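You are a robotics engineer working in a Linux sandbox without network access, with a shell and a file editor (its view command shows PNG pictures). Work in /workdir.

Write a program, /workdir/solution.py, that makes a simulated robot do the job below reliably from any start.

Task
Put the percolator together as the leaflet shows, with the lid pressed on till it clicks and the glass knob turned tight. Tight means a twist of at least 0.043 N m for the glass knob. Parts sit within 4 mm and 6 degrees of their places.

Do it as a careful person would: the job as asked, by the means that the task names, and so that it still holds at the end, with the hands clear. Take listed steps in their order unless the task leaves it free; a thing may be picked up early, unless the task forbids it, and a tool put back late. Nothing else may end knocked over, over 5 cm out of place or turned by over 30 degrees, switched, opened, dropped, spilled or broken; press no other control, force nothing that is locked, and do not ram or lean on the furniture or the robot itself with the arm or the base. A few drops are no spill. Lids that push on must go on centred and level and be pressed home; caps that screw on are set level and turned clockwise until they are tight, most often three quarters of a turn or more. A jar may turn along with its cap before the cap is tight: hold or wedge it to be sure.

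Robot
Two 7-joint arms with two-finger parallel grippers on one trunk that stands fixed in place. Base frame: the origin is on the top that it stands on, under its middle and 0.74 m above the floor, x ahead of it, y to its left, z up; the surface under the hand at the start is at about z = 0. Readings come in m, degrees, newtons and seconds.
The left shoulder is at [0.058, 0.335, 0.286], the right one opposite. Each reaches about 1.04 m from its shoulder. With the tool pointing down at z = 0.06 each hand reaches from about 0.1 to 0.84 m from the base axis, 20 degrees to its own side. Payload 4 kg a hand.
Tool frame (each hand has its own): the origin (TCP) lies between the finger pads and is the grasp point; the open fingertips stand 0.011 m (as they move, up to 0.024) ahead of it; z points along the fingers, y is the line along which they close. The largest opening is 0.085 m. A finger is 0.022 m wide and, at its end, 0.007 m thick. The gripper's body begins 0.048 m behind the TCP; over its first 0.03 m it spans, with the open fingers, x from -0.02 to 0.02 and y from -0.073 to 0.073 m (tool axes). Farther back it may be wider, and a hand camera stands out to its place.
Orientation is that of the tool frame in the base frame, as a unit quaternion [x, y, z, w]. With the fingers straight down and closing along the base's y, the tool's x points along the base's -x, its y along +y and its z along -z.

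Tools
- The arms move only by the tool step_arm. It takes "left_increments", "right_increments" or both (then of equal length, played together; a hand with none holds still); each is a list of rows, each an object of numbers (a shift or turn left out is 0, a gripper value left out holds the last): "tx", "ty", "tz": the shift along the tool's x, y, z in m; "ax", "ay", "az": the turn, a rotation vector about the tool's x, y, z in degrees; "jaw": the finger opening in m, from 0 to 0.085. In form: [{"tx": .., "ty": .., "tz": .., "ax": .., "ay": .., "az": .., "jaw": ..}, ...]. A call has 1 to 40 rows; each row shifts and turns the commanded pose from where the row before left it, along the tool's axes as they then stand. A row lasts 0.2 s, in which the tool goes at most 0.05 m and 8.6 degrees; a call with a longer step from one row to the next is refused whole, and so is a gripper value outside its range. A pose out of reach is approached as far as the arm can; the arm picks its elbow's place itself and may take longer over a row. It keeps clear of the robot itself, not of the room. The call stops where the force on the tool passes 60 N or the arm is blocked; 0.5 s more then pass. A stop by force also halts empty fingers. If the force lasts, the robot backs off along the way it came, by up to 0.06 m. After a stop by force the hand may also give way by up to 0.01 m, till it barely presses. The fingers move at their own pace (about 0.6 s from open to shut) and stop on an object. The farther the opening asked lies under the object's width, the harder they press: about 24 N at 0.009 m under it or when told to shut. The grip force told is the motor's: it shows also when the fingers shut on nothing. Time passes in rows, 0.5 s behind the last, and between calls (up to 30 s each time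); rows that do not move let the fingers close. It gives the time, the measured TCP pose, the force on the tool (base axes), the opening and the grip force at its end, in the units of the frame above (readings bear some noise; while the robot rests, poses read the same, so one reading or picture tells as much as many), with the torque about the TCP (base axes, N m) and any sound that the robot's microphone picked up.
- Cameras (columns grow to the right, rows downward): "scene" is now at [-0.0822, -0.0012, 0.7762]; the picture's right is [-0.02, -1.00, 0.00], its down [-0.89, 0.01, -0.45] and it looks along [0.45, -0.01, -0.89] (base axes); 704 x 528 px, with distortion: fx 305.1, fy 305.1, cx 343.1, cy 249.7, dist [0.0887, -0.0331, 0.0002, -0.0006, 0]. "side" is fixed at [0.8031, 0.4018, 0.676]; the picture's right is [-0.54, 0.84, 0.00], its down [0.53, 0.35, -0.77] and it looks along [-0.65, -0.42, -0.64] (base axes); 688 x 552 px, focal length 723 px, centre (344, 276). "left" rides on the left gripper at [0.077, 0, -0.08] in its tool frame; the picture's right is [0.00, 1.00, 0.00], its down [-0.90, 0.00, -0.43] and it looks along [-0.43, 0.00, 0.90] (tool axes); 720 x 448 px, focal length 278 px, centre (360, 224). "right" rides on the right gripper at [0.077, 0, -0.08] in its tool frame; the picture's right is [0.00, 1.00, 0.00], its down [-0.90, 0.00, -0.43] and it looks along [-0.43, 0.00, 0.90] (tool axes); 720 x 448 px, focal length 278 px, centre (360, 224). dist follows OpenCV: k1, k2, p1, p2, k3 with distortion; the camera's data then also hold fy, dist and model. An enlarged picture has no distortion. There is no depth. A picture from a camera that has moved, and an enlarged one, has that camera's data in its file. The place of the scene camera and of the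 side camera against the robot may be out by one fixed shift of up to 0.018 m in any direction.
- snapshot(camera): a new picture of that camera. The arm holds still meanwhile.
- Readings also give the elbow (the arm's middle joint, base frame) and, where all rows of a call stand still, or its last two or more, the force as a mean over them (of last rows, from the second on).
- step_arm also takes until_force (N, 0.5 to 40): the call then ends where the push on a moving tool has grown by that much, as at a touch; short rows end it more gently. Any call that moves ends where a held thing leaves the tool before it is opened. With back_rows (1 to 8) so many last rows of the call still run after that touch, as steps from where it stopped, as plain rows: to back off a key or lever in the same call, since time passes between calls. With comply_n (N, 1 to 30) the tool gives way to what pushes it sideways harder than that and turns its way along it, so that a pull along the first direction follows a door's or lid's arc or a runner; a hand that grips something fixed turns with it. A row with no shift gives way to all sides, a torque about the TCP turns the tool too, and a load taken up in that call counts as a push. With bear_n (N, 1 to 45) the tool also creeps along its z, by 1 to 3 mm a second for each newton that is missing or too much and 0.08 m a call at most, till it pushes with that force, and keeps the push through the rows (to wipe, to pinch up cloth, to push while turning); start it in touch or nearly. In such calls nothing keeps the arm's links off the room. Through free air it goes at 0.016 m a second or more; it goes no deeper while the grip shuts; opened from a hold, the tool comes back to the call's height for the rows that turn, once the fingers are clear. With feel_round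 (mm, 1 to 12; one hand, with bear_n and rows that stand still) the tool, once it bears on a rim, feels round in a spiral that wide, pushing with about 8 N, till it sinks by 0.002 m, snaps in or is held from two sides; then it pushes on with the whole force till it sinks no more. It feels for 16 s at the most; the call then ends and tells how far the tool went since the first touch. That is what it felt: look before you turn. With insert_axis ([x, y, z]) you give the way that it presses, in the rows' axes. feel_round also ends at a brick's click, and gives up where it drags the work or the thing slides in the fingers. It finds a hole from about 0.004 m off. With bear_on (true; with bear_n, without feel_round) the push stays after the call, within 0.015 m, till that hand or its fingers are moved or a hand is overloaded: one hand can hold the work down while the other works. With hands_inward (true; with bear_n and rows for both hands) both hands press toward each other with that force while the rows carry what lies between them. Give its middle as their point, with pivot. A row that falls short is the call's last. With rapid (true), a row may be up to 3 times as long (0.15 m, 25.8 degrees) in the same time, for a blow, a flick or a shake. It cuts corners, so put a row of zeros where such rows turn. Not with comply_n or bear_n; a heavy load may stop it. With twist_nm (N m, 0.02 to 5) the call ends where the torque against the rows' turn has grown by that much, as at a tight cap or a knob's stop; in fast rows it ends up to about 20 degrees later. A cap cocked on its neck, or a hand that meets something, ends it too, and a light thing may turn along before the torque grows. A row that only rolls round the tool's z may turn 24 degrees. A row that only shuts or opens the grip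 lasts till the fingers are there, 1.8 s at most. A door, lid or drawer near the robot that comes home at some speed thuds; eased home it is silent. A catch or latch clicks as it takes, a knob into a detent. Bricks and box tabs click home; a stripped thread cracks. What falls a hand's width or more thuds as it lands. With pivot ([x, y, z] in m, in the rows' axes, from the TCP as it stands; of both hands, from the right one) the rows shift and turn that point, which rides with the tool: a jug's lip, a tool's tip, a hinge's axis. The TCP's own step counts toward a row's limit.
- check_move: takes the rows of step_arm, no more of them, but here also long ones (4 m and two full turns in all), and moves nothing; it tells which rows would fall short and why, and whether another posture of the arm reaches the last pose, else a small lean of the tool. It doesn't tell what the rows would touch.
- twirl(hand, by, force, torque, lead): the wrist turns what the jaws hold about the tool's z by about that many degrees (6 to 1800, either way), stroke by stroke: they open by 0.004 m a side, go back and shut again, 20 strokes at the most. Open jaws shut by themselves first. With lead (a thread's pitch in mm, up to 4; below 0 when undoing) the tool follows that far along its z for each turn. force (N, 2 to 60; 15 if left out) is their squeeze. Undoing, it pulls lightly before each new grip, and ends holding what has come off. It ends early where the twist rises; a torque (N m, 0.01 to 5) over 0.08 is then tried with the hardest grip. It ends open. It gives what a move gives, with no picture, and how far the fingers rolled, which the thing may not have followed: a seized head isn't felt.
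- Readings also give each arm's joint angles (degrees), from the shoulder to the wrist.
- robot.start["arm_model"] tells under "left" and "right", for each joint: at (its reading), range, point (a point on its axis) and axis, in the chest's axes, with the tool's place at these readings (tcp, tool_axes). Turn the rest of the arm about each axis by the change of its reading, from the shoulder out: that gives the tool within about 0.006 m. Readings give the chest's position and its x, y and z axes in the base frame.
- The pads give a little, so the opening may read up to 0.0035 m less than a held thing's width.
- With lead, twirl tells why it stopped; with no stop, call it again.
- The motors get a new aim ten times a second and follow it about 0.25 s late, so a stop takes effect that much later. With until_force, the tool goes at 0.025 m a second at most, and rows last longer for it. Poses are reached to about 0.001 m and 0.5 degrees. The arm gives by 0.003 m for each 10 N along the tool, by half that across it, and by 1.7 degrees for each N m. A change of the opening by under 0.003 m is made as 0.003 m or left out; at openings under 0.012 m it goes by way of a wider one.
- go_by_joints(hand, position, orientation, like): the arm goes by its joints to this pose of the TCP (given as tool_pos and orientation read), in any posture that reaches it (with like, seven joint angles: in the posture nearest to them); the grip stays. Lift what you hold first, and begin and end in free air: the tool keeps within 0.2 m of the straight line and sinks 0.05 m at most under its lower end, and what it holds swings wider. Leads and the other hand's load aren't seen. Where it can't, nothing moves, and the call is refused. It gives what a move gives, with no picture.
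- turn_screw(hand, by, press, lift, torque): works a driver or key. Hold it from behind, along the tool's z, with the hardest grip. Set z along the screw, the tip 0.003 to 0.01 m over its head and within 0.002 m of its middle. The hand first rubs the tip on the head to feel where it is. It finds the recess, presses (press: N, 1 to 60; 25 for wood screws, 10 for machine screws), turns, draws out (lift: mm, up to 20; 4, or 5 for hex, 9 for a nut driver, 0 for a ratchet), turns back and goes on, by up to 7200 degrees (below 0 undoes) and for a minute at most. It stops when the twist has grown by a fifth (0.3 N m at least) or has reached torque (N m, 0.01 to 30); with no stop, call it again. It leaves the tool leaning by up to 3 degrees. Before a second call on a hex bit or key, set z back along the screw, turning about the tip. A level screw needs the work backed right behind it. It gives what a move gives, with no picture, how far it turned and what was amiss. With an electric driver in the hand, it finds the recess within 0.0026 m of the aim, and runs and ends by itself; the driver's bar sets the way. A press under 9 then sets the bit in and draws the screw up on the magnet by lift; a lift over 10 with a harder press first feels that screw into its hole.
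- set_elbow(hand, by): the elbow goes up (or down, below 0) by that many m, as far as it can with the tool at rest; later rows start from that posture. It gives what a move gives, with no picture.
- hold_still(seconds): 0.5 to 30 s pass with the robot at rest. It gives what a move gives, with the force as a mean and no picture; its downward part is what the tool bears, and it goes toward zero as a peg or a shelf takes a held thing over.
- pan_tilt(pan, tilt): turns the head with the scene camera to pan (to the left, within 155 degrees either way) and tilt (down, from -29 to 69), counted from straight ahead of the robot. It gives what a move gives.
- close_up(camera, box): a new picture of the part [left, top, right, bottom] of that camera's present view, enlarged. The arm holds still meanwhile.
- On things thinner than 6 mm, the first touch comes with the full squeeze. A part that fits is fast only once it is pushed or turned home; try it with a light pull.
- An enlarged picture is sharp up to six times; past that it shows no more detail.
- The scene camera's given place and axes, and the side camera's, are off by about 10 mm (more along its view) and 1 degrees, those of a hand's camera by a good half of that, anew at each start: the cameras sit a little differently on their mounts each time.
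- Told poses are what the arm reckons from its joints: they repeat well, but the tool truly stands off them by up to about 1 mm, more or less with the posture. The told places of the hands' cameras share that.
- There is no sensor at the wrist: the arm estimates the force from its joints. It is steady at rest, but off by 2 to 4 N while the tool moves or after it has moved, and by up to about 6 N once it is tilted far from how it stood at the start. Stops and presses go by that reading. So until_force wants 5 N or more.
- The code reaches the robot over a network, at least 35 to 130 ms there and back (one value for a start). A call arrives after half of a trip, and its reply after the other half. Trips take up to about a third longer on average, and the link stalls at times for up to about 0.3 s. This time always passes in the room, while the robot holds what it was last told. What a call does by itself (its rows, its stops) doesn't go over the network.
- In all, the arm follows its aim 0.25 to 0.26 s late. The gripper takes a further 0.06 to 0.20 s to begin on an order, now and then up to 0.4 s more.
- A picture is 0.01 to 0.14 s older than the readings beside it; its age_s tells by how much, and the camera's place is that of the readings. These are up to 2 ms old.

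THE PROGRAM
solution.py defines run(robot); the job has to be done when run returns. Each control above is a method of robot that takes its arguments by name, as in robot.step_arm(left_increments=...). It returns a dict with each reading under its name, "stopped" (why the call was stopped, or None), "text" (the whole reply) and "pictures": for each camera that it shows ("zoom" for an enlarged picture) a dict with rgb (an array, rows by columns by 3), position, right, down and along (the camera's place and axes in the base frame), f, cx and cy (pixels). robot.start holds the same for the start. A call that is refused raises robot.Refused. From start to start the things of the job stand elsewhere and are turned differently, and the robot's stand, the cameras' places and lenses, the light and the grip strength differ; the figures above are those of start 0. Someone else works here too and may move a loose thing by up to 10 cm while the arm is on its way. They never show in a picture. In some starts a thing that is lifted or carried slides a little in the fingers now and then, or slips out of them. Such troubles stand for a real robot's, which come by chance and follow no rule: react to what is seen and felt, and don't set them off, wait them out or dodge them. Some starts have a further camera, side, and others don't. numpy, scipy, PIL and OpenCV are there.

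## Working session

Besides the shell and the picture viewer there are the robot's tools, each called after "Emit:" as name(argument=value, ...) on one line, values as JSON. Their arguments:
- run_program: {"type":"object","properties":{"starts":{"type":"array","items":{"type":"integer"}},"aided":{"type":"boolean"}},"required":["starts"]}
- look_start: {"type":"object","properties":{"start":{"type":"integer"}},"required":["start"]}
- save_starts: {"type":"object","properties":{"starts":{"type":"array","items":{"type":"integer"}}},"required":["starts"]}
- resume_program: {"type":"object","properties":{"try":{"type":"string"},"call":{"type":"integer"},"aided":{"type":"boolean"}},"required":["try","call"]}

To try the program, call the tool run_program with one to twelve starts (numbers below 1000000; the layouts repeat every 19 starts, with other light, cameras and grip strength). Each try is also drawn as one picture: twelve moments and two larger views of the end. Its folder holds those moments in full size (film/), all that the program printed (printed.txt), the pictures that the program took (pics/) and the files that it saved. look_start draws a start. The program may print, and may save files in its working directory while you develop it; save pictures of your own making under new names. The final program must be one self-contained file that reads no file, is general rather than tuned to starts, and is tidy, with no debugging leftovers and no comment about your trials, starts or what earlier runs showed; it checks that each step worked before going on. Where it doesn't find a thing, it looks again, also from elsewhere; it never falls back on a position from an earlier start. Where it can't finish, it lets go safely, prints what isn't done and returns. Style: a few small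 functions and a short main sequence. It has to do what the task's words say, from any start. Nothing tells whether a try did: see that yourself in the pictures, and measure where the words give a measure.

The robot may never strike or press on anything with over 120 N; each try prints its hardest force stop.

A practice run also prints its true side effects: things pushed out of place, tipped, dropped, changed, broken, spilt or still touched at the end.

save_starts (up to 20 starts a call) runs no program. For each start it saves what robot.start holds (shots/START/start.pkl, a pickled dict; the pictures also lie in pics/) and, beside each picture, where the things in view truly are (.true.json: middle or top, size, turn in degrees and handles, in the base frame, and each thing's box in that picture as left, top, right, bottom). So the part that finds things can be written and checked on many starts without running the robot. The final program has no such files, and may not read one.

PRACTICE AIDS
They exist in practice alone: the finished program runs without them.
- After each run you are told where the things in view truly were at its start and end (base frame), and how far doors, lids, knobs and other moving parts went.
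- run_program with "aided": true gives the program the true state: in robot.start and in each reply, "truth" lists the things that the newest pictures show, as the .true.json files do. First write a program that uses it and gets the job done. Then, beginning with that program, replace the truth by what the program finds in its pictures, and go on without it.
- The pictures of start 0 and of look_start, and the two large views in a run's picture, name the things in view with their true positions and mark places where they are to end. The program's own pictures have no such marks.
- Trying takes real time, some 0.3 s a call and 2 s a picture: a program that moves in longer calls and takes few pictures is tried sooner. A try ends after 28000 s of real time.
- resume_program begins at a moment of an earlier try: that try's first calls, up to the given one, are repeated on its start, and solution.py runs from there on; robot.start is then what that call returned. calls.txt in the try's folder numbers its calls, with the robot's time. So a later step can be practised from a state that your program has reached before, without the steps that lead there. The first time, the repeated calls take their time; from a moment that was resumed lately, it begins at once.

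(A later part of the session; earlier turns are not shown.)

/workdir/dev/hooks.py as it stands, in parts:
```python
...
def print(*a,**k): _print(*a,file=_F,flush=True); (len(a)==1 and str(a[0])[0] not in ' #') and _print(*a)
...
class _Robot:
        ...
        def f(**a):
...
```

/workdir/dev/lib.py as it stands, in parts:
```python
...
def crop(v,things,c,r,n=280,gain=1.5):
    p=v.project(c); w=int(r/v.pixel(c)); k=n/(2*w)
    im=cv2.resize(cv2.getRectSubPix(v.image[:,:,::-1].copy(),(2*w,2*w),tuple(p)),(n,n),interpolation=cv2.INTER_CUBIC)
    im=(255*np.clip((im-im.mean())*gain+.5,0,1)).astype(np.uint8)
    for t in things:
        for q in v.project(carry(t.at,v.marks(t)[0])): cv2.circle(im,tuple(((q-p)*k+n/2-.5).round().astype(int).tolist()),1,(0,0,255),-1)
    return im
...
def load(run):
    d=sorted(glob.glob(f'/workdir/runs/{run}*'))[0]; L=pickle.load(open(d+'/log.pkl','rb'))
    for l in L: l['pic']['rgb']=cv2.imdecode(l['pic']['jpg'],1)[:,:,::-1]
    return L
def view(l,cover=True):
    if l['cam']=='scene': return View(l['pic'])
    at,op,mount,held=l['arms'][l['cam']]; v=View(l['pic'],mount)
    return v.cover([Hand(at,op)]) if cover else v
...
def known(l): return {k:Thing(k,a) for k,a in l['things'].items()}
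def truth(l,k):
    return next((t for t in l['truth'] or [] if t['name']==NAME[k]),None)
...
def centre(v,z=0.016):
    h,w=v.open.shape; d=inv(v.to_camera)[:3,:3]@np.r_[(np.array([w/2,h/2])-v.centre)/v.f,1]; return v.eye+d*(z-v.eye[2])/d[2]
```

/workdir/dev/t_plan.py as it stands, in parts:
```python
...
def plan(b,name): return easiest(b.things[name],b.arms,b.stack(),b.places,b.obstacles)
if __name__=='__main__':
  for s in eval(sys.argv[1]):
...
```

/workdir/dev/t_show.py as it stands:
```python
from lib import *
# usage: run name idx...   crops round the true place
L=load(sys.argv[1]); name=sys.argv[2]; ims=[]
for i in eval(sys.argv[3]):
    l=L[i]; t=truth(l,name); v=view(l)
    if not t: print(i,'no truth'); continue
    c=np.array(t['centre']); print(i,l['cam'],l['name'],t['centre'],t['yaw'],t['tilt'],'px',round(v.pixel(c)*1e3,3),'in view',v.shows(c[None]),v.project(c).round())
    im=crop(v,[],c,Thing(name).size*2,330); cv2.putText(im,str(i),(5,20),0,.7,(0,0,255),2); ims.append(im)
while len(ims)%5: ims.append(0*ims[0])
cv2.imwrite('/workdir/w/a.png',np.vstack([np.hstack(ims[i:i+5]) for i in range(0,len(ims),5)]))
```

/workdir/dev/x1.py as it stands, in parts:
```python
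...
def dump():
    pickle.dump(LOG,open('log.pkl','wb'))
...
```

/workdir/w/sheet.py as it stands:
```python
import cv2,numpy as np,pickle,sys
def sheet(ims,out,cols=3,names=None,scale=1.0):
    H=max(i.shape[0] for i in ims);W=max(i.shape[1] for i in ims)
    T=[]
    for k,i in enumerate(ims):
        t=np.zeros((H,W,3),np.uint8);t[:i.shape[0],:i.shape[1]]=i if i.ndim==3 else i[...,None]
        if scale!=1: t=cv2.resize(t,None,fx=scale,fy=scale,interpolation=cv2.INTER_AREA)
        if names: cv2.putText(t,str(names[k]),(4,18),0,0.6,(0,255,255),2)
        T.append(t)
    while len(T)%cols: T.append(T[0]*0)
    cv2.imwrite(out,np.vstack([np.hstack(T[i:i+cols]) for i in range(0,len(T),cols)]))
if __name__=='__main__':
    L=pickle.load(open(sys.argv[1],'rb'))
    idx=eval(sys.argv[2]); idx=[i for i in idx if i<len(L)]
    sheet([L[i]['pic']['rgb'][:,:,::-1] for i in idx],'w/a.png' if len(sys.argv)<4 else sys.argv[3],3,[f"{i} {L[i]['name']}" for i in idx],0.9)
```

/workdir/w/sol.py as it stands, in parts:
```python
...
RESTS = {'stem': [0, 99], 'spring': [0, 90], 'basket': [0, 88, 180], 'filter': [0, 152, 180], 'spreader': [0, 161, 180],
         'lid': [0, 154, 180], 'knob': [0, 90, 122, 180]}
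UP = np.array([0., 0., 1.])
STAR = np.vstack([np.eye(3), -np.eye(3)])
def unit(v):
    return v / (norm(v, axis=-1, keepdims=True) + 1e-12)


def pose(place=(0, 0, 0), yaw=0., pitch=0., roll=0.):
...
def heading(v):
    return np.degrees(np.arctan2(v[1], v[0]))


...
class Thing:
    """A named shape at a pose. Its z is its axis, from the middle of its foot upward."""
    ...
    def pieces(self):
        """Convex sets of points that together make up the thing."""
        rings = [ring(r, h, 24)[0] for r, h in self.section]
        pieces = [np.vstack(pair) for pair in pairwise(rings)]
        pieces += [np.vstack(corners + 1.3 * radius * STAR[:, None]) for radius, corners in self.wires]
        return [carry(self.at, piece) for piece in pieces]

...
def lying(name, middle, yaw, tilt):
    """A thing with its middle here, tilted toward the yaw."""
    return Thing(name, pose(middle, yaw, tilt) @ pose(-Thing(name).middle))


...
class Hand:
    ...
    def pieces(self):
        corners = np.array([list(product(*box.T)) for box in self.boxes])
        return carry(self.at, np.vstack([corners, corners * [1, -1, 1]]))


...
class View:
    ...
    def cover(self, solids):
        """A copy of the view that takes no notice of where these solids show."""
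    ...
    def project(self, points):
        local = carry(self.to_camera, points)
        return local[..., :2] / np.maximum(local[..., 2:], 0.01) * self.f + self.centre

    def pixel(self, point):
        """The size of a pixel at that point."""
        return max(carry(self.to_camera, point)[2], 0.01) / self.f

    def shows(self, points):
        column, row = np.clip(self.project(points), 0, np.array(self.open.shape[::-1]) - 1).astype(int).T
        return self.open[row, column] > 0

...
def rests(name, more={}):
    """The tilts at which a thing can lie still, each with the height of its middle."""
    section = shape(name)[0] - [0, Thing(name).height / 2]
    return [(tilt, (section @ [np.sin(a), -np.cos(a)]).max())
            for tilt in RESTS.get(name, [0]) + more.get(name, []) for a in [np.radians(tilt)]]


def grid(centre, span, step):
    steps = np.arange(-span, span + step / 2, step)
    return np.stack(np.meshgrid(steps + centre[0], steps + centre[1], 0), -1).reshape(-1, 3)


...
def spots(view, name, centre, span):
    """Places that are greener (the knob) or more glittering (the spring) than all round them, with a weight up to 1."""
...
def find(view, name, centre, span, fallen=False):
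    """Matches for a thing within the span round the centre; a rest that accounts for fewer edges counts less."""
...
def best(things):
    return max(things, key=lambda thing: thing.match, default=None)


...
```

View /workdir/w/b.png

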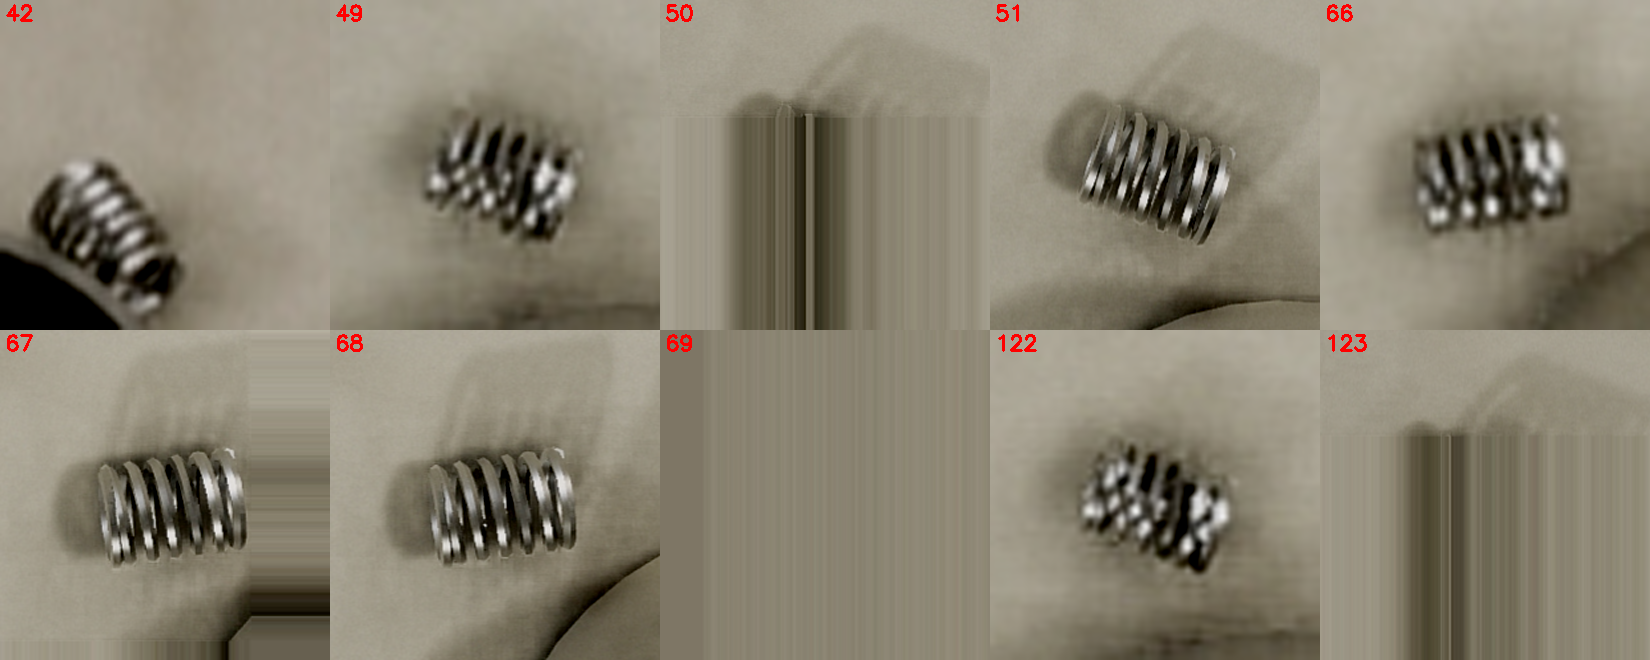

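View /workdir/w/a.png

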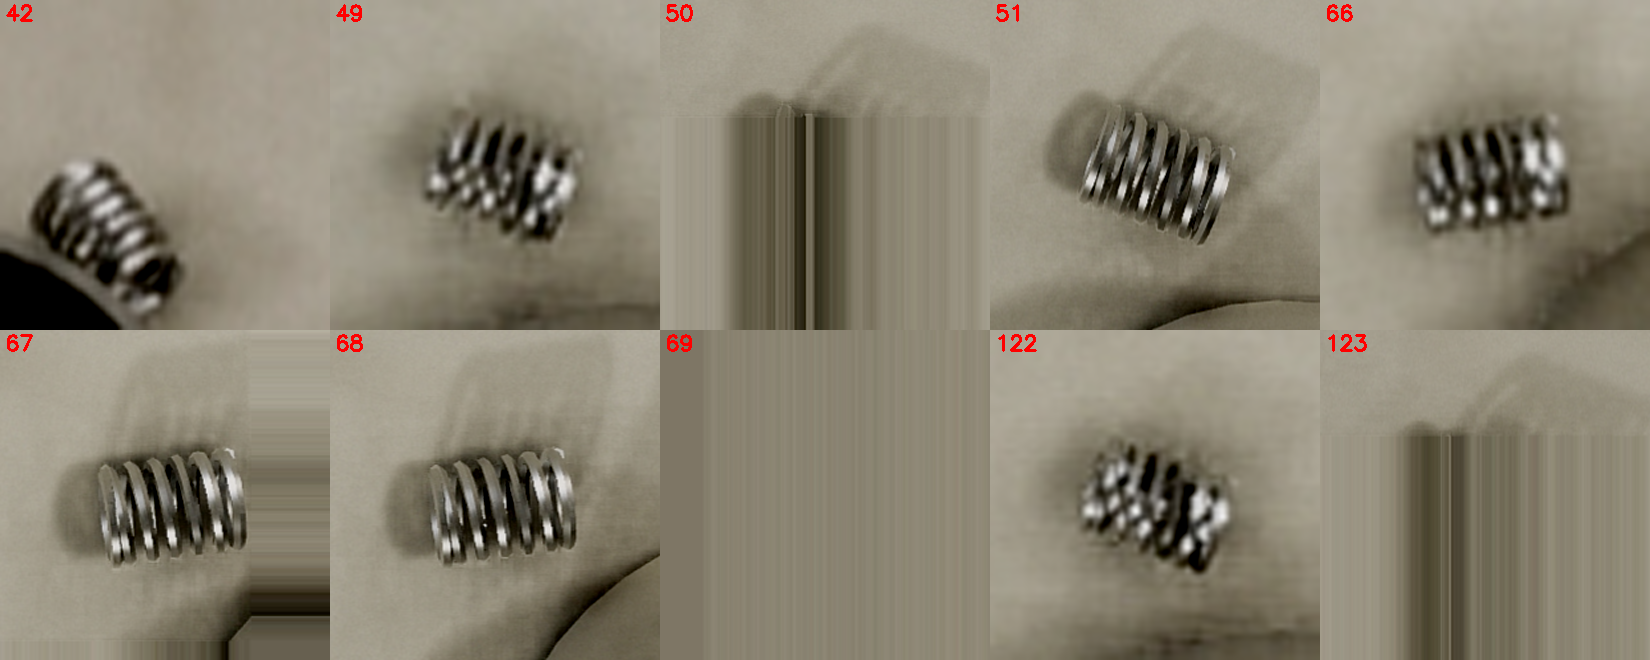

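```bash
cd /workdir/dev && sed -i "s#glob.glob(f'/workdir/runs/{run}\*'))\[0\]#glob.glob(f'/workdir/runs/{run}') or glob.glob(f'/workdir/runs/{run}*'))[0]#" lib.py && export OMP_NUM_THREADS=1 OPENBLAS_NUM_THREADS=1; python3 t_show.py 022_start10 knob "[96,97,98,99,100,101,102,103,104,159,160,161,162,306,307]"
python3 - <<'E'
from lib import *
L=load('022_start5')
for i in (49,51,66,68):
    l=L[i]; v=view(l).cover([t for k,t in known(l).items() if k!='spring']); c=np.array([.322,.206,.015])
    span=0.12 if i in (49,66) else 0.015
    print(i,[(round(w,2),p.round(3)) for w,p in spots(v,'spring',centre(v),span)])
    for t in find(v,'spring',centre(v),span,True): print('   ',round(t.match,2),t.middle.round(4),round(t.tilt),round(heading(t.axis)))
E
```

```text
96 left inspect [0.283, 0.249, 0.025] 1.0 92 px 0.726 in view [ True] [386. 222.]
97 left inspect [0.283, 0.249, 0.025] 1.0 92 px 0.205 in view [ True] [374. 221.]
98 left inspect [0.283, 0.249, 0.025] 1.0 92 px 0.2 in view [ True] [372. 216.]
99 right inspect [0.283, 0.249, 0.025] 1.0 92 px 0.702 in view [ True] [361. 221.]
100 right inspect [0.283, 0.249, 0.025] 1.0 92 px 0.198 in view [ True] [365. 209.]
101 left inspect [0.283, 0.249, 0.025] 1.0 92 px 0.729 in view [ True] [363. 225.]
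102 left inspect [0.283, 0.249, 0.025] 1.0 92 px 0.203 in view [ True] [374. 224.]
103 left inspect [0.283, 0.249, 0.025] 1.0 92 px 0.203 in view [ True] [379. 221.]
104 left inspect [0.283, 0.249, 0.025] 1.0 92 px 0.245 in view [False] [-49. 775.]
159 left inspect [0.283, 0.249, 0.025] 1.0 92 px 0.729 in view [ True] [362. 224.]
160 left inspect [0.283, 0.249, 0.025] 1.0 92 px 0.201 in view [ True] [377. 215.]
161 left inspect [0.283, 0.249, 0.025] 1.0 92 px 0.202 in view [ True] [379. 218.]
162 left inspect [0.283, 0.249, 0.025] 1.0 92 px 0.201 in view [ True] [392. 216.]
306 left inspect [0.283, 0.249, 0.025] 1.0 92 px 0.204 in view [ True] [381. 217.]
307 left inspect [0.283, 0.249, 0.025] 1.0 92 px 0.199 in view [ True] [381. 212.]
49 [(1, array([0.319, 0.206, 0.016])), (np.float32(0.67), array([0.379, 0.205, 0.016]))]
    0.37 [0.3162 0.2016 0.0142] 0 0
    0.36 [0.3185 0.2025 0.0114] 0 0
    0.31 [0.317  0.2058 0.0081] 90 -141
    0.24 [0.3145 0.204  0.0074] 90 61
    0.4 [0.3799 0.2072 0.0077] 0 0
    0.15 [0.3781 0.2072 0.0098] 90 58
    0.15 [0.3781 0.2072 0.0098] 90 -122
51 [(np.float32(0.88), array([0.321, 0.207, 0.016]))]
    0.27 [0.3234 0.2064 0.0127] 0 0
    0.22 [0.318  0.2057 0.0067] 90 -136
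    0.2 [0.3174 0.2033 0.0107] 90 44
66 [(1, array([0.319, 0.208, 0.016])), (np.float32(0.7), array([0.38 , 0.206, 0.016])), (np.float32(0.5), array([0.322, 0.114, 0.016]))]
    0.33 [0.3201 0.2037 0.0115] 0 0
    0.35 [0.3228 0.2119 0.0047] 0 0
    0.35 [0.3195 0.2092 0.0092] 90 41
    0.35 [0.3195 0.2092 0.0091] 90 -139
    0.36 [0.3802 0.2111 0.0018] 0 0
    0.18 [0.3812 0.2069 0.0094] 90 49
    0.19 [0.3812 0.2066 0.0063] 90 -136
    0.06 [0.3257 0.1173 0.0118] 0 0
    0.04 [0.3191 0.1174 0.0145] 0 0
    0.11 [0.3262 0.1176 0.0112] 90 -29
    0.13 [0.3266 0.1189 0.0103] 90 139
68 [(1, array([0.32 , 0.208, 0.016]))]
    0.22 [0.323  0.207  0.0126] 0 0
    0.15 [0.3186 0.2048 0.0116] 0 0
    0.23 [0.3172 0.203  0.0132] 90 -136
    0.31 [0.3214 0.2073 0.0091] 90 49
```

View /workdir/w/a.png

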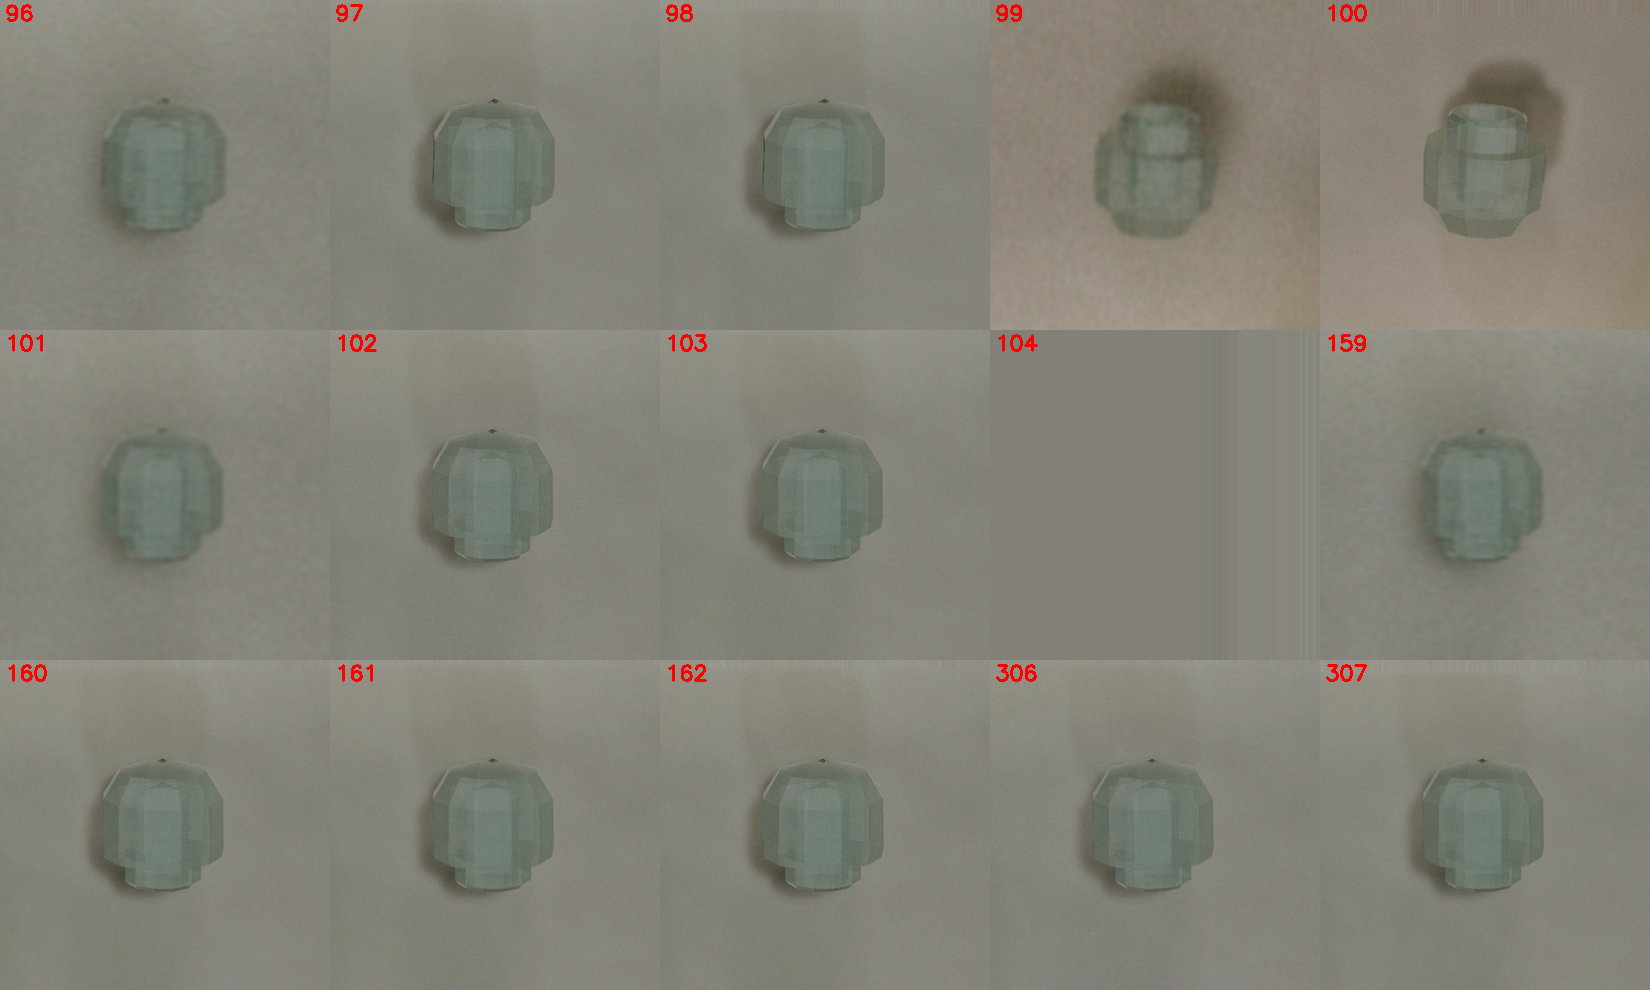

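```bash
cd /workdir/dev && ls -d ../runs/*/ | xargs -I{} sh -c 'test -f {}/states.pkl && echo {}' | tr '\n' ' '; export OMP_NUM_THREADS=1 OPENBLAS_NUM_THREADS=1; cat > mkset.py <<'E'
from lib import *
import os
S=[]
for d in sorted(glob.glob('/workdir/runs/*/')):
    if not os.path.exists(d+'states.pkl') or int(d.split('/')[-2][:3])<15: continue
    L=pickle.load(open(d+'log.pkl','rb')); cnt={}
    for i,l in enumerate(L):
        if l['name'] not in('inspect','choose','survey') or not l['truth']: continue
        l['pic']['rgb']=cv2.imdecode(l['pic']['jpg'],1)[:,:,::-1]; v=view(l); del l['pic']['rgb']
        if l['cam']=='scene' and not (l['pic']['f']>700 and i>20): continue
        for name in ('spring','knob'):
            t=truth(l,name)
            if not t or t['centre'][2]>0.035 or t['centre'][2]<0: continue
            c=np.array(t['centre'])
            if not v.shows(c+STAR*Thing(name).radius).all(): continue
            kind='scene' if l['cam']=='scene' else 'wide' if v.pixel(c)>0.00035 else 'close'
            key=(name,kind,l['cam'],tuple((c*100).round()),t['tilt'],tuple((v.eye*50).round()))
            if key in cnt: continue
            cnt[key]=1
            S.append(dict(run=d.split('/')[-2],i=i,name=name,kind=kind,c=c,tilt=t['tilt'],yaw=t['yaw'],l={k:x for k,x in l.items() if k!='truth'}))
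pickle.dump(S,open('/workdir/w/set_sk.pkl','wb'))
import collections
for k,n in sorted(collections.Counter((s['name'],s['kind'],round(s['tilt']/30)*30) for s in S).items()): print(k,n)
E
python3 mkset.py
```

```text
../runs/015_start4/ ../runs/016_start4/ ../runs/017_start4/ ../runs/018_start1/ ../runs/018_start2/ ../runs/018_start3/ ../runs/018_start4/ ../runs/019_start0/ ../runs/019_start1/ ../runs/019_start10/ ../runs/019_start13/ ../runs/019_start2/ ../runs/019_start3/ ../runs/019_start6/ ../runs/019_start7/ ../runs/022_start0/ ../runs/022_start1/ ../runs/022_start10/ ../runs/022_start11/ ../runs/022_start12/ ../runs/022_start5/ ../runs/022_start8/ ../runs/022_start9/ ('knob', 'close', 0) 30
('knob', 'close', 90) 6
('knob', 'close', 120) 2
('knob', 'close', 180) 2
('knob', 'scene', 0) 19
('knob', 'scene', 90) 1
('knob', 'scene', 120) 1
('knob', 'scene', 180) 2
('knob', 'wide', 0) 37
('knob', 'wide', 90) 7
('knob', 'wide', 120) 1
('knob', 'wide', 180) 5
('spring', 'close', 0) 44
('spring', 'close', 90) 13
('spring', 'scene', 0) 20
('spring', 'scene', 90) 5
('spring', 'wide', 0) 59
('spring', 'wide', 90) 21
```

```bash
cd /workdir/dev && export OMP_NUM_THREADS=1 OPENBLAS_NUM_THREADS=1; cat > t_cue2.py <<'E'
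from lib import *
S=pickle.load(open('/workdir/w/set_sk.pkl','rb'))
def V(s):
    l=s['l']; l['pic']['rgb']=cv2.imdecode(l['pic']['jpg'],1)[:,:,::-1]; return view(l)
def cue(v,name,px):
    if name=='knob': return cv2.GaussianBlur(np.log(v.image+0.05)@np.float32([-0.7,1,-0.3]),(0,0),max(1,0.0005/px))/0.014
    g=v.image.mean(2); s=max(0.7,0.0002/px)
    e=abs(cv2.GaussianBlur(g,(0,0),s)-cv2.GaussianBlur(g,(0,0),max(2*s,0.0008/px)))/cv2.GaussianBlur(g,(0,0),0.003/px)
    return cv2.GaussianBlur(e,(0,0),max(1,0.0005/px))
if __name__=='__main__':
  name=sys.argv[1]; rng=np.random.default_rng(0); ims=[]
  X=[s for s in S if s['name']==name]
  X=[s for s in X if s['tilt']>30][::2][:16]+[X[k] for k in rng.permutation(len(X)) if X[k]['tilt']<30][:16]
  for s in X:
    v=V(s); px=v.pixel(s['c']); c=cue(v,name,px); a=crop(v,[],s['c'],Thing(name).size*2,150)
    p=v.project(s['c']); w=int(Thing(name).size*2/px); b=cv2.resize(cv2.getRectSubPix(c,(2*w,2*w),tuple(p)),(150,150))
    b=(b-np.median(b))/3+.3 if name=='knob' else b/0.12
    b=cv2.cvtColor((255*np.clip(b,0,1)).astype(np.uint8),cv2.COLOR_GRAY2BGR); cv2.putText(a,s['kind'],(2,12),0,.4,(0,0,255),1); ims.append(np.hstack([a,b]))
  while len(ims)%6: ims.append(0*ims[0])
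  cv2.imwrite(f'/workdir/w/{sys.argv[2]}.png',np.vstack([np.hstack(ims[i:i+6]) for i in range(0,len(ims),6)]))
E
python3 t_cue2.py knob a; python3 t_cue2.py spring b
```

```text
(no output)
```

View /workdir/w/a.png

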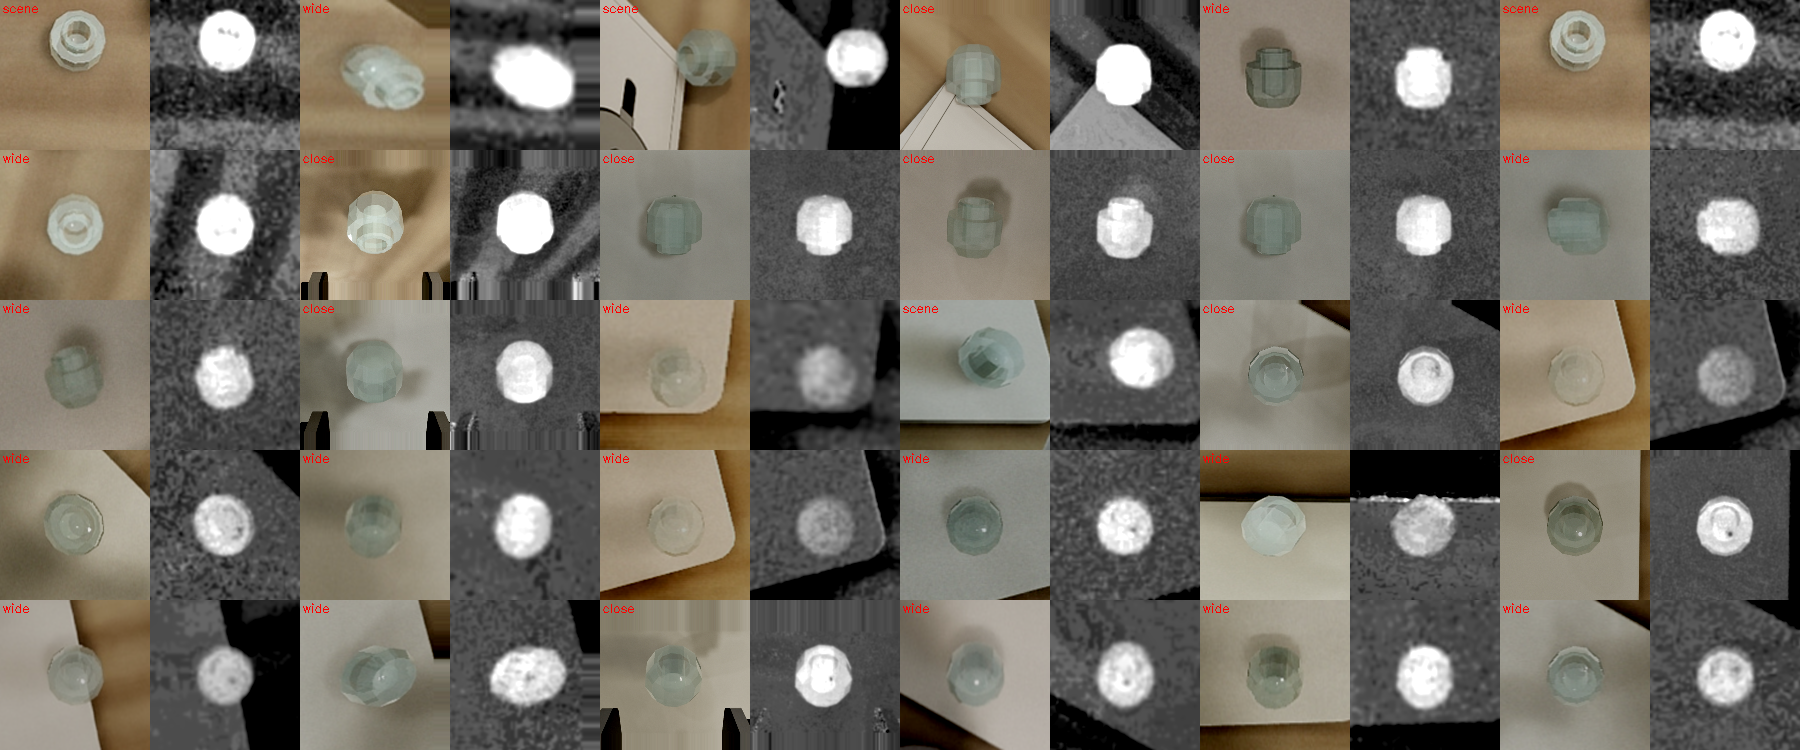

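View /workdir/w/b.png

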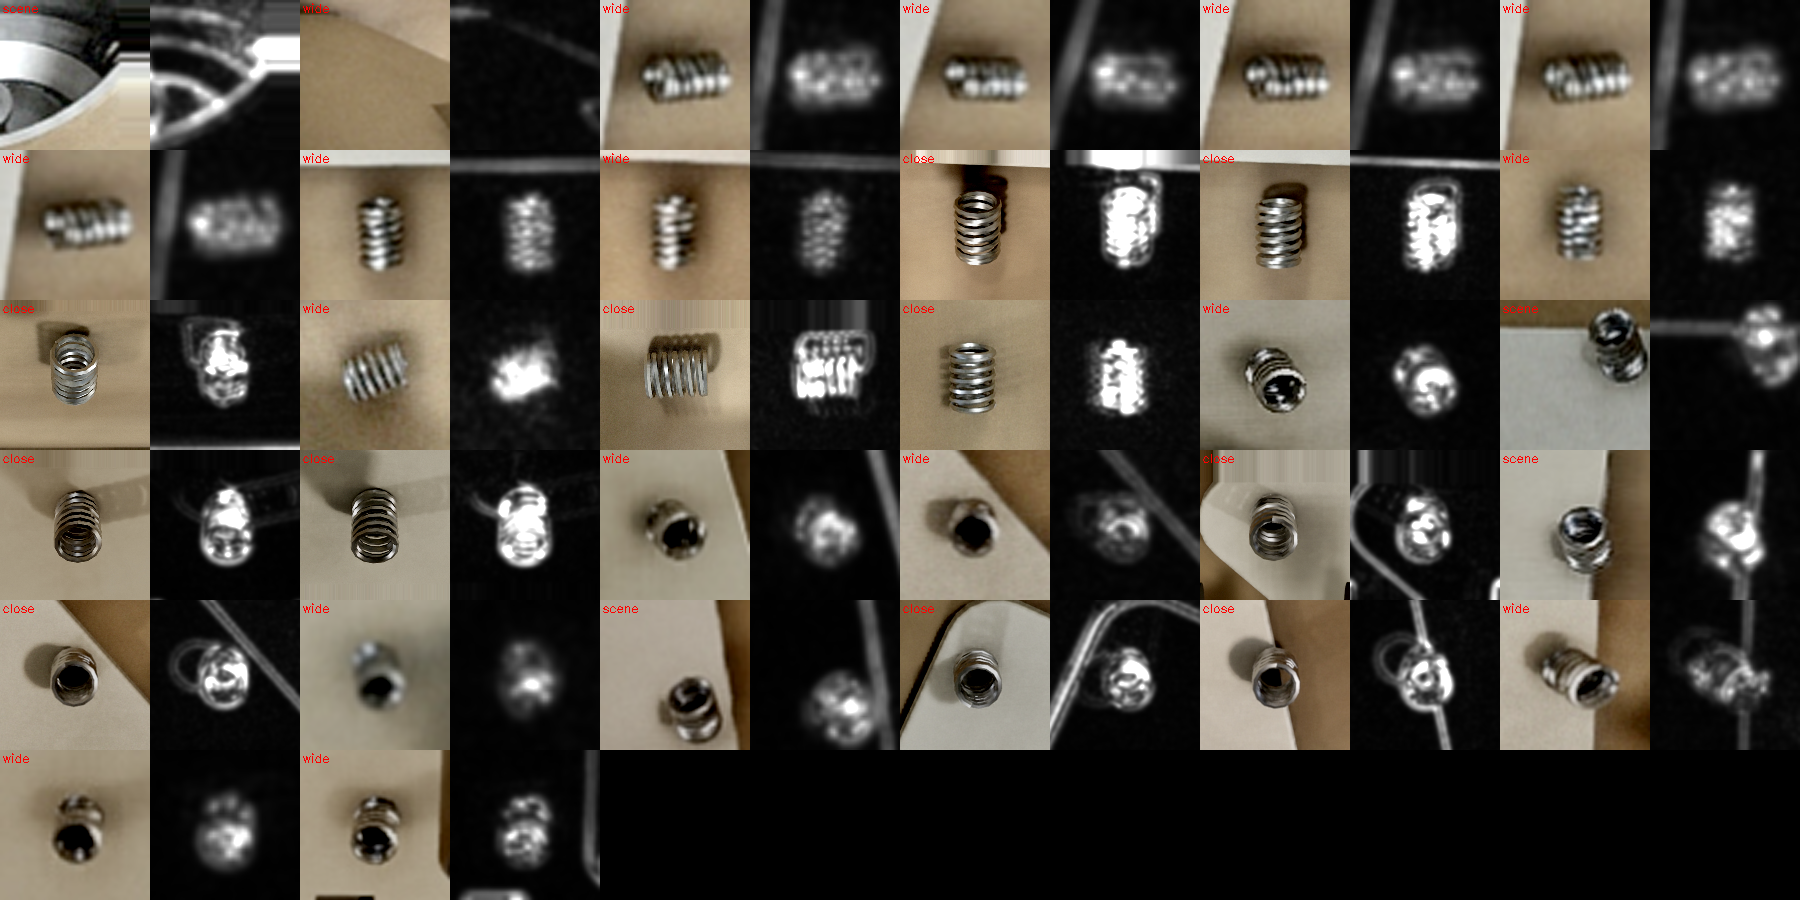

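```bash
cd /workdir/dev && export OMP_NUM_THREADS=1 OPENBLAS_NUM_THREADS=1; cat > t_blob.py <<'E'
from t_cue2 import *
def cuemap(v,name,px,mode):
    B=lambda im,s:cv2.GaussianBlur(im,(0,0),max(s/px,0.7))
    if name=='knob': return B(np.log(v.image+0.05)@np.float32([-0.7,1,-0.3]),0.0005)/0.014
    g=v.image.mean(2)
    if mode==0: return B(abs(B(g,0.0002)-cv2.GaussianBlur(g,(0,0),max(1.4,0.0008/px))),0.0005)
    if mode==1: return B(abs(g-cv2.GaussianBlur(g,(0,0),max(1.4,0.0004/px))),0.0006)
    if mode==2: return B(abs(g-cv2.medianBlur((g*240).astype(np.uint8),2*int(0.002/px)+1)/np.float32(240)),0.0006)
    if mode==3: return np.sqrt(B(abs(g-cv2.medianBlur((g*240).astype(np.uint8),2*int(0.002/px)+1)/np.float32(240)),0.0006))
    if mode==4:
        k=cv2.getStructuringElement(cv2.MORPH_ELLIPSE,(2*int(0.0016/px)+1,)*2); return B(cv2.morphologyEx(g,cv2.MORPH_CLOSE,k)-cv2.morphologyEx(g,cv2.MORPH_OPEN,k),0.0003)
    if mode==5:
        k=cv2.getStructuringElement(cv2.MORPH_ELLIPSE,(2*int(0.0016/px)+1,)*2); return np.sqrt(B(cv2.morphologyEx(g,cv2.MORPH_CLOSE,k)-cv2.morphologyEx(g,cv2.MORPH_OPEN,k),0.0003))
def blob(v,name,place,mode,z0=0.004):
    step=Thing(name).size/20
    P=(grid(place,40*step,step)+UP*place[2]).reshape(81,81,3)
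    cue=cv2.remap(cuemap(v,name,v.pixel(place),mode),np.float32(v.project(P)),None,cv2.INTER_LINEAR,borderMode=cv2.BORDER_REPLICATE)
    op=cv2.remap(v.open,np.float32(v.project(P)),None,cv2.INTER_NEAREST)>0
    cue[~op]=np.median(cue)
    if name=='knob':
        mid=np.median(cue[30:51,30:51]); cue=np.clip(cue,mid-2.5 if mode else -99,mid if mode else 99)
    out=[]
    for tilt,h in rests(name):
        F=[]
        for yaw in range(0,360,10) if 1<tilt<179 else [0]:
            t=lying(name,(*place[:2],z0+h),yaw,tilt); m=np.zeros((57,57),np.uint8)
            for p in t.pieces():
                q=v.eye+(p-v.eye)*(place[2]-v.eye[2])/(p[:,2:]-v.eye[2])
                cv2.fillConvexPoly(m,cv2.convexHull((((q-place)[:,:2]/step+28)*16).astype(np.int32)),255,cv2.LINE_8,4)
            _,sc,_,at=cv2.minMaxLoc(cv2.matchTemplate(cue,cv2.GaussianBlur(np.float32(m),(0,0),0.8),cv2.TM_CCOEFF_NORMED))
            F.append(Thing(name,pose([*((np.array(at)-12)*step),0])@t.at,sc))
        out.append(best(F))
    return out,cue
if __name__=='__main__':
  name=sys.argv[1]
  for mode in eval(sys.argv[2]):
    R={}
    for s in S:
        if s['name']!=name: continue
        v=V(s); sp=[p for w,p in spots(v,name,s['c'],0.015) if norm((p-s['c'])[:2])<0.02]
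        if not sp: R.setdefault((s['kind'],'nospot'),[]).append([0]*5); continue
        F,cue=blob(v,name,sp[0],mode); b=best(F); tt=min(RESTS[name],key=lambda x:abs(x-s['tilt'])); r=next(f for f in F if abs(f.tilt-tt)<1)
        ray=unit(s['c']-v.eye); e=r.middle-s['c']; e=norm(e-ray*(e@ray))
        ye=abs((heading(r.axis)-s['yaw']-90+90)%180-90) if 30<tt<150 else 0
        R.setdefault((s['kind'],tt),[]).append([b is r,r.match,r.match-max(f.match for f in F if f is not r),e*1e3,ye])
        if len(sys.argv)>3 and (b is not r or tt): print(s['run'],s['i'],s['kind'],tt,[round(f.match,2) for f in F],round(e*1e3,1),round(heading(r.axis)),s['yaw'])
    print('mode',mode)
    for k,x in sorted(R.items(),key=str):
        x=np.array(x,float); print('  ',k,len(x),f'right {x[:,0].mean():.2f} ncc {np.median(x[:,1]):.2f} min {x[:,1].min():.2f} margin {np.median(x[:,2]):.3f} min {x[:,2].min():.3f} err {np.median(x[:,3]):.1f} max {x[:,3].max():.1f} yaw {np.median(x[:,4]):.0f} max {x[:,4].max():.0f}')
E
python3 t_blob.py knob "[0,1]" > ../w/A.txt & python3 t_blob.py spring "range(6)" > ../w/B.txt; wait; cat ../w/A.txt ../w/B.txt
```

```text
mode 0
   ('close', 0) 30 right 0.17 ncc 0.94 min 0.52 margin -0.002 min -0.037 err 0.7 max 2.1 yaw 0 max 0
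   ('close', 122) 2 right 0.50 ncc 0.88 min 0.87 margin -0.006 min -0.017 err 1.5 max 1.6 yaw 7 max 7
   ('close', 180) 2 right 0.00 ncc 0.93 min 0.92 margin -0.002 min -0.003 err 0.9 max 1.3 yaw 0 max 0
   ('close', 90) 6 right 0.50 ncc 0.97 min 0.96 margin -0.000 min -0.007 err 1.2 max 2.0 yaw 1 max 1
   ('scene', 'nospot') 6 right 0.00 ncc 0.00 min 0.00 margin 0.000 min 0.000 err 0.0 max 0.0 yaw 0 max 0
   ('scene', 0) 15 right 0.33 ncc 0.94 min 0.78 margin -0.001 min -0.024 err 10.2 max 18.5 yaw 0 max 0
   ('scene', 180) 2 right 0.50 ncc 0.94 min 0.94 margin -0.001 min -0.002 err 20.5 max 20.7 yaw 0 max 0
   ('wide', 0) 37 right 0.11 ncc 0.90 min 0.71 margin -0.003 min -0.043 err 0.8 max 2.6 yaw 0 max 0
   ('wide', 122) 1 right 0.00 ncc 0.86 min 0.86 margin -0.010 min -0.010 err 0.8 max 0.8 yaw 3 max 3
   ('wide', 180) 5 right 0.20 ncc 0.93 min 0.93 margin -0.019 min -0.026 err 3.0 max 3.8 yaw 0 max 0
   ('wide', 90) 7 right 0.29 ncc 0.95 min 0.94 margin -0.002 min -0.009 err 1.3 max 2.1 yaw 1 max 1
mode 1
   ('close', 0) 30 right 0.17 ncc 0.95 min 0.48 margin -0.002 min -0.033 err 0.8 max 1.6 yaw 0 max 0
   ('close', 122) 2 right 0.50 ncc 0.92 min 0.92 margin -0.016 min -0.033 err 0.7 max 0.8 yaw 5 max 7
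   ('close', 180) 2 right 0.00 ncc 0.92 min 0.89 margin -0.005 min -0.010 err 1.1 max 1.7 yaw 0 max 0
   ('close', 90) 6 right 0.50 ncc 0.97 min 0.96 margin 0.001 min -0.006 err 0.8 max 1.6 yaw 1 max 1
   ('scene', 'nospot') 6 right 0.00 ncc 0.00 min 0.00 margin 0.000 min 0.000 err 0.0 max 0.0 yaw 0 max 0
   ('scene', 0) 15 right 0.40 ncc 0.95 min 0.82 margin -0.001 min -0.022 err 10.2 max 20.1 yaw 0 max 0
   ('scene', 180) 2 right 0.50 ncc 0.97 min 0.97 margin -0.000 min -0.001 err 20.5 max 20.7 yaw 0 max 0
   ('wide', 0) 37 right 0.08 ncc 0.92 min 0.75 margin -0.003 min -0.046 err 0.9 max 3.6 yaw 0 max 0
   ('wide', 122) 1 right 0.00 ncc 0.92 min 0.92 margin -0.036 min -0.036 err 0.8 max 0.8 yaw 3 max 3
   ('wide', 180) 5 right 0.20 ncc 0.92 min 0.92 margin -0.046 min -0.051 err 3.8 max 4.4 yaw 0 max 0
   ('wide', 90) 7 right 0.29 ncc 0.96 min 0.95 margin -0.001 min -0.008 err 1.3 max 2.1 yaw 1 max 1
mode 0
   ('close', 'nospot') 1 right 0.00 ncc 0.00 min 0.00 margin 0.000 min 0.000 err 0.0 max 0.0 yaw 0 max 0
   ('close', 0) 44 right 0.55 ncc 0.76 min 0.60 margin 0.008 min -0.057 err 1.8 max 3.5 yaw 0 max 0
   ('close', 90) 12 right 1.00 ncc 0.84 min 0.80 margin 0.030 min 0.006 err 1.4 max 2.7 yaw 3 max 13
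   ('scene', 'nospot') 2 right 0.00 ncc 0.00 min 0.00 margin 0.000 min 0.000 err 0.0 max 0.0 yaw 0 max 0
   ('scene', 0) 20 right 0.25 ncc 0.79 min 0.70 margin -0.007 min -0.048 err 9.3 max 18.1 yaw 0 max 0
   ('scene', 90) 3 right 1.00 ncc 0.85 min 0.34 margin 0.027 min 0.004 err 4.3 max 12.8 yaw 10 max 89
   ('wide', 'nospot') 2 right 0.00 ncc 0.00 min 0.00 margin 0.000 min 0.000 err 0.0 max 0.0 yaw 0 max 0
   ('wide', 0) 59 right 0.78 ncc 0.78 min 0.59 margin 0.021 min -0.039 err 1.7 max 5.8 yaw 0 max 0
   ('wide', 90) 19 right 0.95 ncc 0.86 min 0.81 margin 0.142 min -0.011 err 2.4 max 3.7 yaw 3 max 13
mode 1
   ('close', 'nospot') 1 right 0.00 ncc 0.00 min 0.00 margin 0.000 min 0.000 err 0.0 max 0.0 yaw 0 max 0
   ('close', 0) 44 right 0.73 ncc 0.83 min 0.75 margin 0.030 min -0.037 err 1.3 max 2.8 yaw 0 max 0
   ('close', 90) 12 right 1.00 ncc 0.88 min 0.79 margin 0.039 min 0.007 err 1.2 max 2.7 yaw 3 max 3
   ('scene', 'nospot') 2 right 0.00 ncc 0.00 min 0.00 margin 0.000 min 0.000 err 0.0 max 0.0 yaw 0 max 0
   ('scene', 0) 20 right 0.30 ncc 0.84 min 0.75 margin -0.009 min -0.042 err 9.0 max 17.5 yaw 0 max 0
   ('scene', 90) 3 right 1.00 ncc 0.87 min 0.34 margin 0.014 min 0.005 err 11.6 max 12.8 yaw 3 max 71
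   ('wide', 'nospot') 2 right 0.00 ncc 0.00 min 0.00 margin 0.000 min 0.000 err 0.0 max 0.0 yaw 0 max 0
   ('wide', 0) 59 right 0.80 ncc 0.82 min 0.60 margin 0.023 min -0.034 err 1.7 max 4.6 yaw 0 max 0
   ('wide', 90) 19 right 0.95 ncc 0.88 min 0.85 margin 0.151 min -0.018 err 2.3 max 3.2 yaw 3 max 3
mode 2
   ('close', 'nospot') 1 right 0.00 ncc 0.00 min 0.00 margin 0.000 min 0.000 err 0.0 max 0.0 yaw 0 max 0
   ('close', 0) 44 right 0.64 ncc 0.78 min 0.67 margin 0.021 min -0.042 err 1.1 max 2.4 yaw 0 max 0
   ('close', 90) 12 right 0.83 ncc 0.85 min 0.78 margin 0.026 min -0.001 err 1.5 max 2.7 yaw 3 max 3
   ('scene', 'nospot') 2 right 0.00 ncc 0.00 min 0.00 margin 0.000 min 0.000 err 0.0 max 0.0 yaw 0 max 0
   ('scene', 0) 20 right 0.75 ncc 0.85 min 0.76 margin 0.018 min -0.011 err 9.3 max 17.2 yaw 0 max 0
   ('scene', 90) 3 right 1.00 ncc 0.84 min 0.26 margin 0.001 min 0.001 err 12.0 max 14.7 yaw 3 max 51
   ('wide', 'nospot') 2 right 0.00 ncc 0.00 min 0.00 margin 0.000 min 0.000 err 0.0 max 0.0 yaw 0 max 0
   ('wide', 0) 59 right 0.90 ncc 0.79 min 0.73 margin 0.040 min -0.038 err 1.6 max 2.6 yaw 0 max 0
   ('wide', 90) 19 right 0.95 ncc 0.86 min 0.82 margin 0.143 min -0.023 err 2.4 max 3.2 yaw 3 max 3
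mode 3
   ('close', 'nospot') 1 right 0.00 ncc 0.00 min 0.00 margin 0.000 min 0.000 err 0.0 max 0.0 yaw 0 max 0
   ('close', 0) 44 right 0.50 ncc 0.86 min 0.76 margin -0.000 min -0.036 err 1.1 max 2.4 yaw 0 max 0
   ('close', 90) 12 right 1.00 ncc 0.91 min 0.89 margin 0.054 min 0.027 err 1.4 max 2.7 yaw 3 max 3
   ('scene', 'nospot') 2 right 0.00 ncc 0.00 min 0.00 margin 0.000 min 0.000 err 0.0 max 0.0 yaw 0 max 0
   ('scene', 0) 20 right 0.45 ncc 0.90 min 0.86 margin -0.000 min -0.022 err 9.3 max 17.2 yaw 0 max 0
   ('scene', 90) 3 right 1.00 ncc 0.90 min 0.29 margin 0.025 min 0.021 err 10.6 max 12.0 yaw 1 max 3
   ('wide', 'nospot') 2 right 0.00 ncc 0.00 min 0.00 margin 0.000 min 0.000 err 0.0 max 0.0 yaw 0 max 0
   ('wide', 0) 59 right 0.85 ncc 0.86 min 0.79 margin 0.016 min -0.043 err 1.6 max 2.8 yaw 0 max 0
   ('wide', 90) 19 right 1.00 ncc 0.92 min 0.91 margin 0.177 min 0.025 err 2.4 max 3.2 yaw 3 max 3
mode 4
   ('close', 'nospot') 1 right 0.00 ncc 0.00 min 0.00 margin 0.000 min 0.000 err 0.0 max 0.0 yaw 0 max 0
   ('close', 0) 44 right 0.95 ncc 0.86 min 0.72 margin 0.059 min -0.057 err 0.9 max 2.4 yaw 0 max 0
   ('close', 90) 12 right 0.42 ncc 0.88 min 0.84 margin -0.008 min -0.031 err 1.4 max 2.7 yaw 3 max 3
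   ('scene', 'nospot') 2 right 0.00 ncc 0.00 min 0.00 margin 0.000 min 0.000 err 0.0 max 0.0 yaw 0 max 0
   ('scene', 0) 20 right 0.95 ncc 0.88 min 0.76 margin 0.034 min -0.002 err 9.3 max 16.7 yaw 0 max 0
   ('scene', 90) 3 right 0.33 ncc 0.82 min 0.32 margin -0.008 min -0.018 err 12.8 max 13.6 yaw 7 max 51
   ('wide', 'nospot') 2 right 0.00 ncc 0.00 min 0.00 margin 0.000 min 0.000 err 0.0 max 0.0 yaw 0 max 0
   ('wide', 0) 59 right 0.88 ncc 0.79 min 0.63 margin 0.044 min -0.022 err 1.4 max 3.3 yaw 0 max 0
   ('wide', 90) 19 right 0.79 ncc 0.86 min 0.81 margin 0.117 min -0.047 err 2.4 max 3.2 yaw 3 max 3
mode 5
   ('close', 'nospot') 1 right 0.00 ncc 0.00 min 0.00 margin 0.000 min 0.000 err 0.0 max 0.0 yaw 0 max 0
   ('close', 0) 44 right 0.93 ncc 0.90 min 0.80 margin 0.037 min -0.052 err 0.9 max 2.4 yaw 0 max 0
   ('close', 90) 12 right 1.00 ncc 0.93 min 0.90 margin 0.034 min 0.005 err 1.3 max 2.7 yaw 3 max 3
   ('scene', 'nospot') 2 right 0.00 ncc 0.00 min 0.00 margin 0.000 min 0.000 err 0.0 max 0.0 yaw 0 max 0
   ('scene', 0) 20 right 0.85 ncc 0.91 min 0.85 margin 0.014 min -0.022 err 9.3 max 16.7 yaw 0 max 0
   ('scene', 90) 3 right 1.00 ncc 0.90 min 0.36 margin 0.015 min 0.008 err 11.6 max 12.8 yaw 7 max 61
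   ('wide', 'nospot') 2 right 0.00 ncc 0.00 min 0.00 margin 0.000 min 0.000 err 0.0 max 0.0 yaw 0 max 0
   ('wide', 0) 59 right 0.78 ncc 0.85 min 0.65 margin 0.016 min -0.044 err 1.4 max 3.3 yaw 0 max 0
   ('wide', 90) 19 right 1.00 ncc 0.91 min 0.90 margin 0.142 min 0.007 err 2.4 max 3.2 yaw 3 max 3
```

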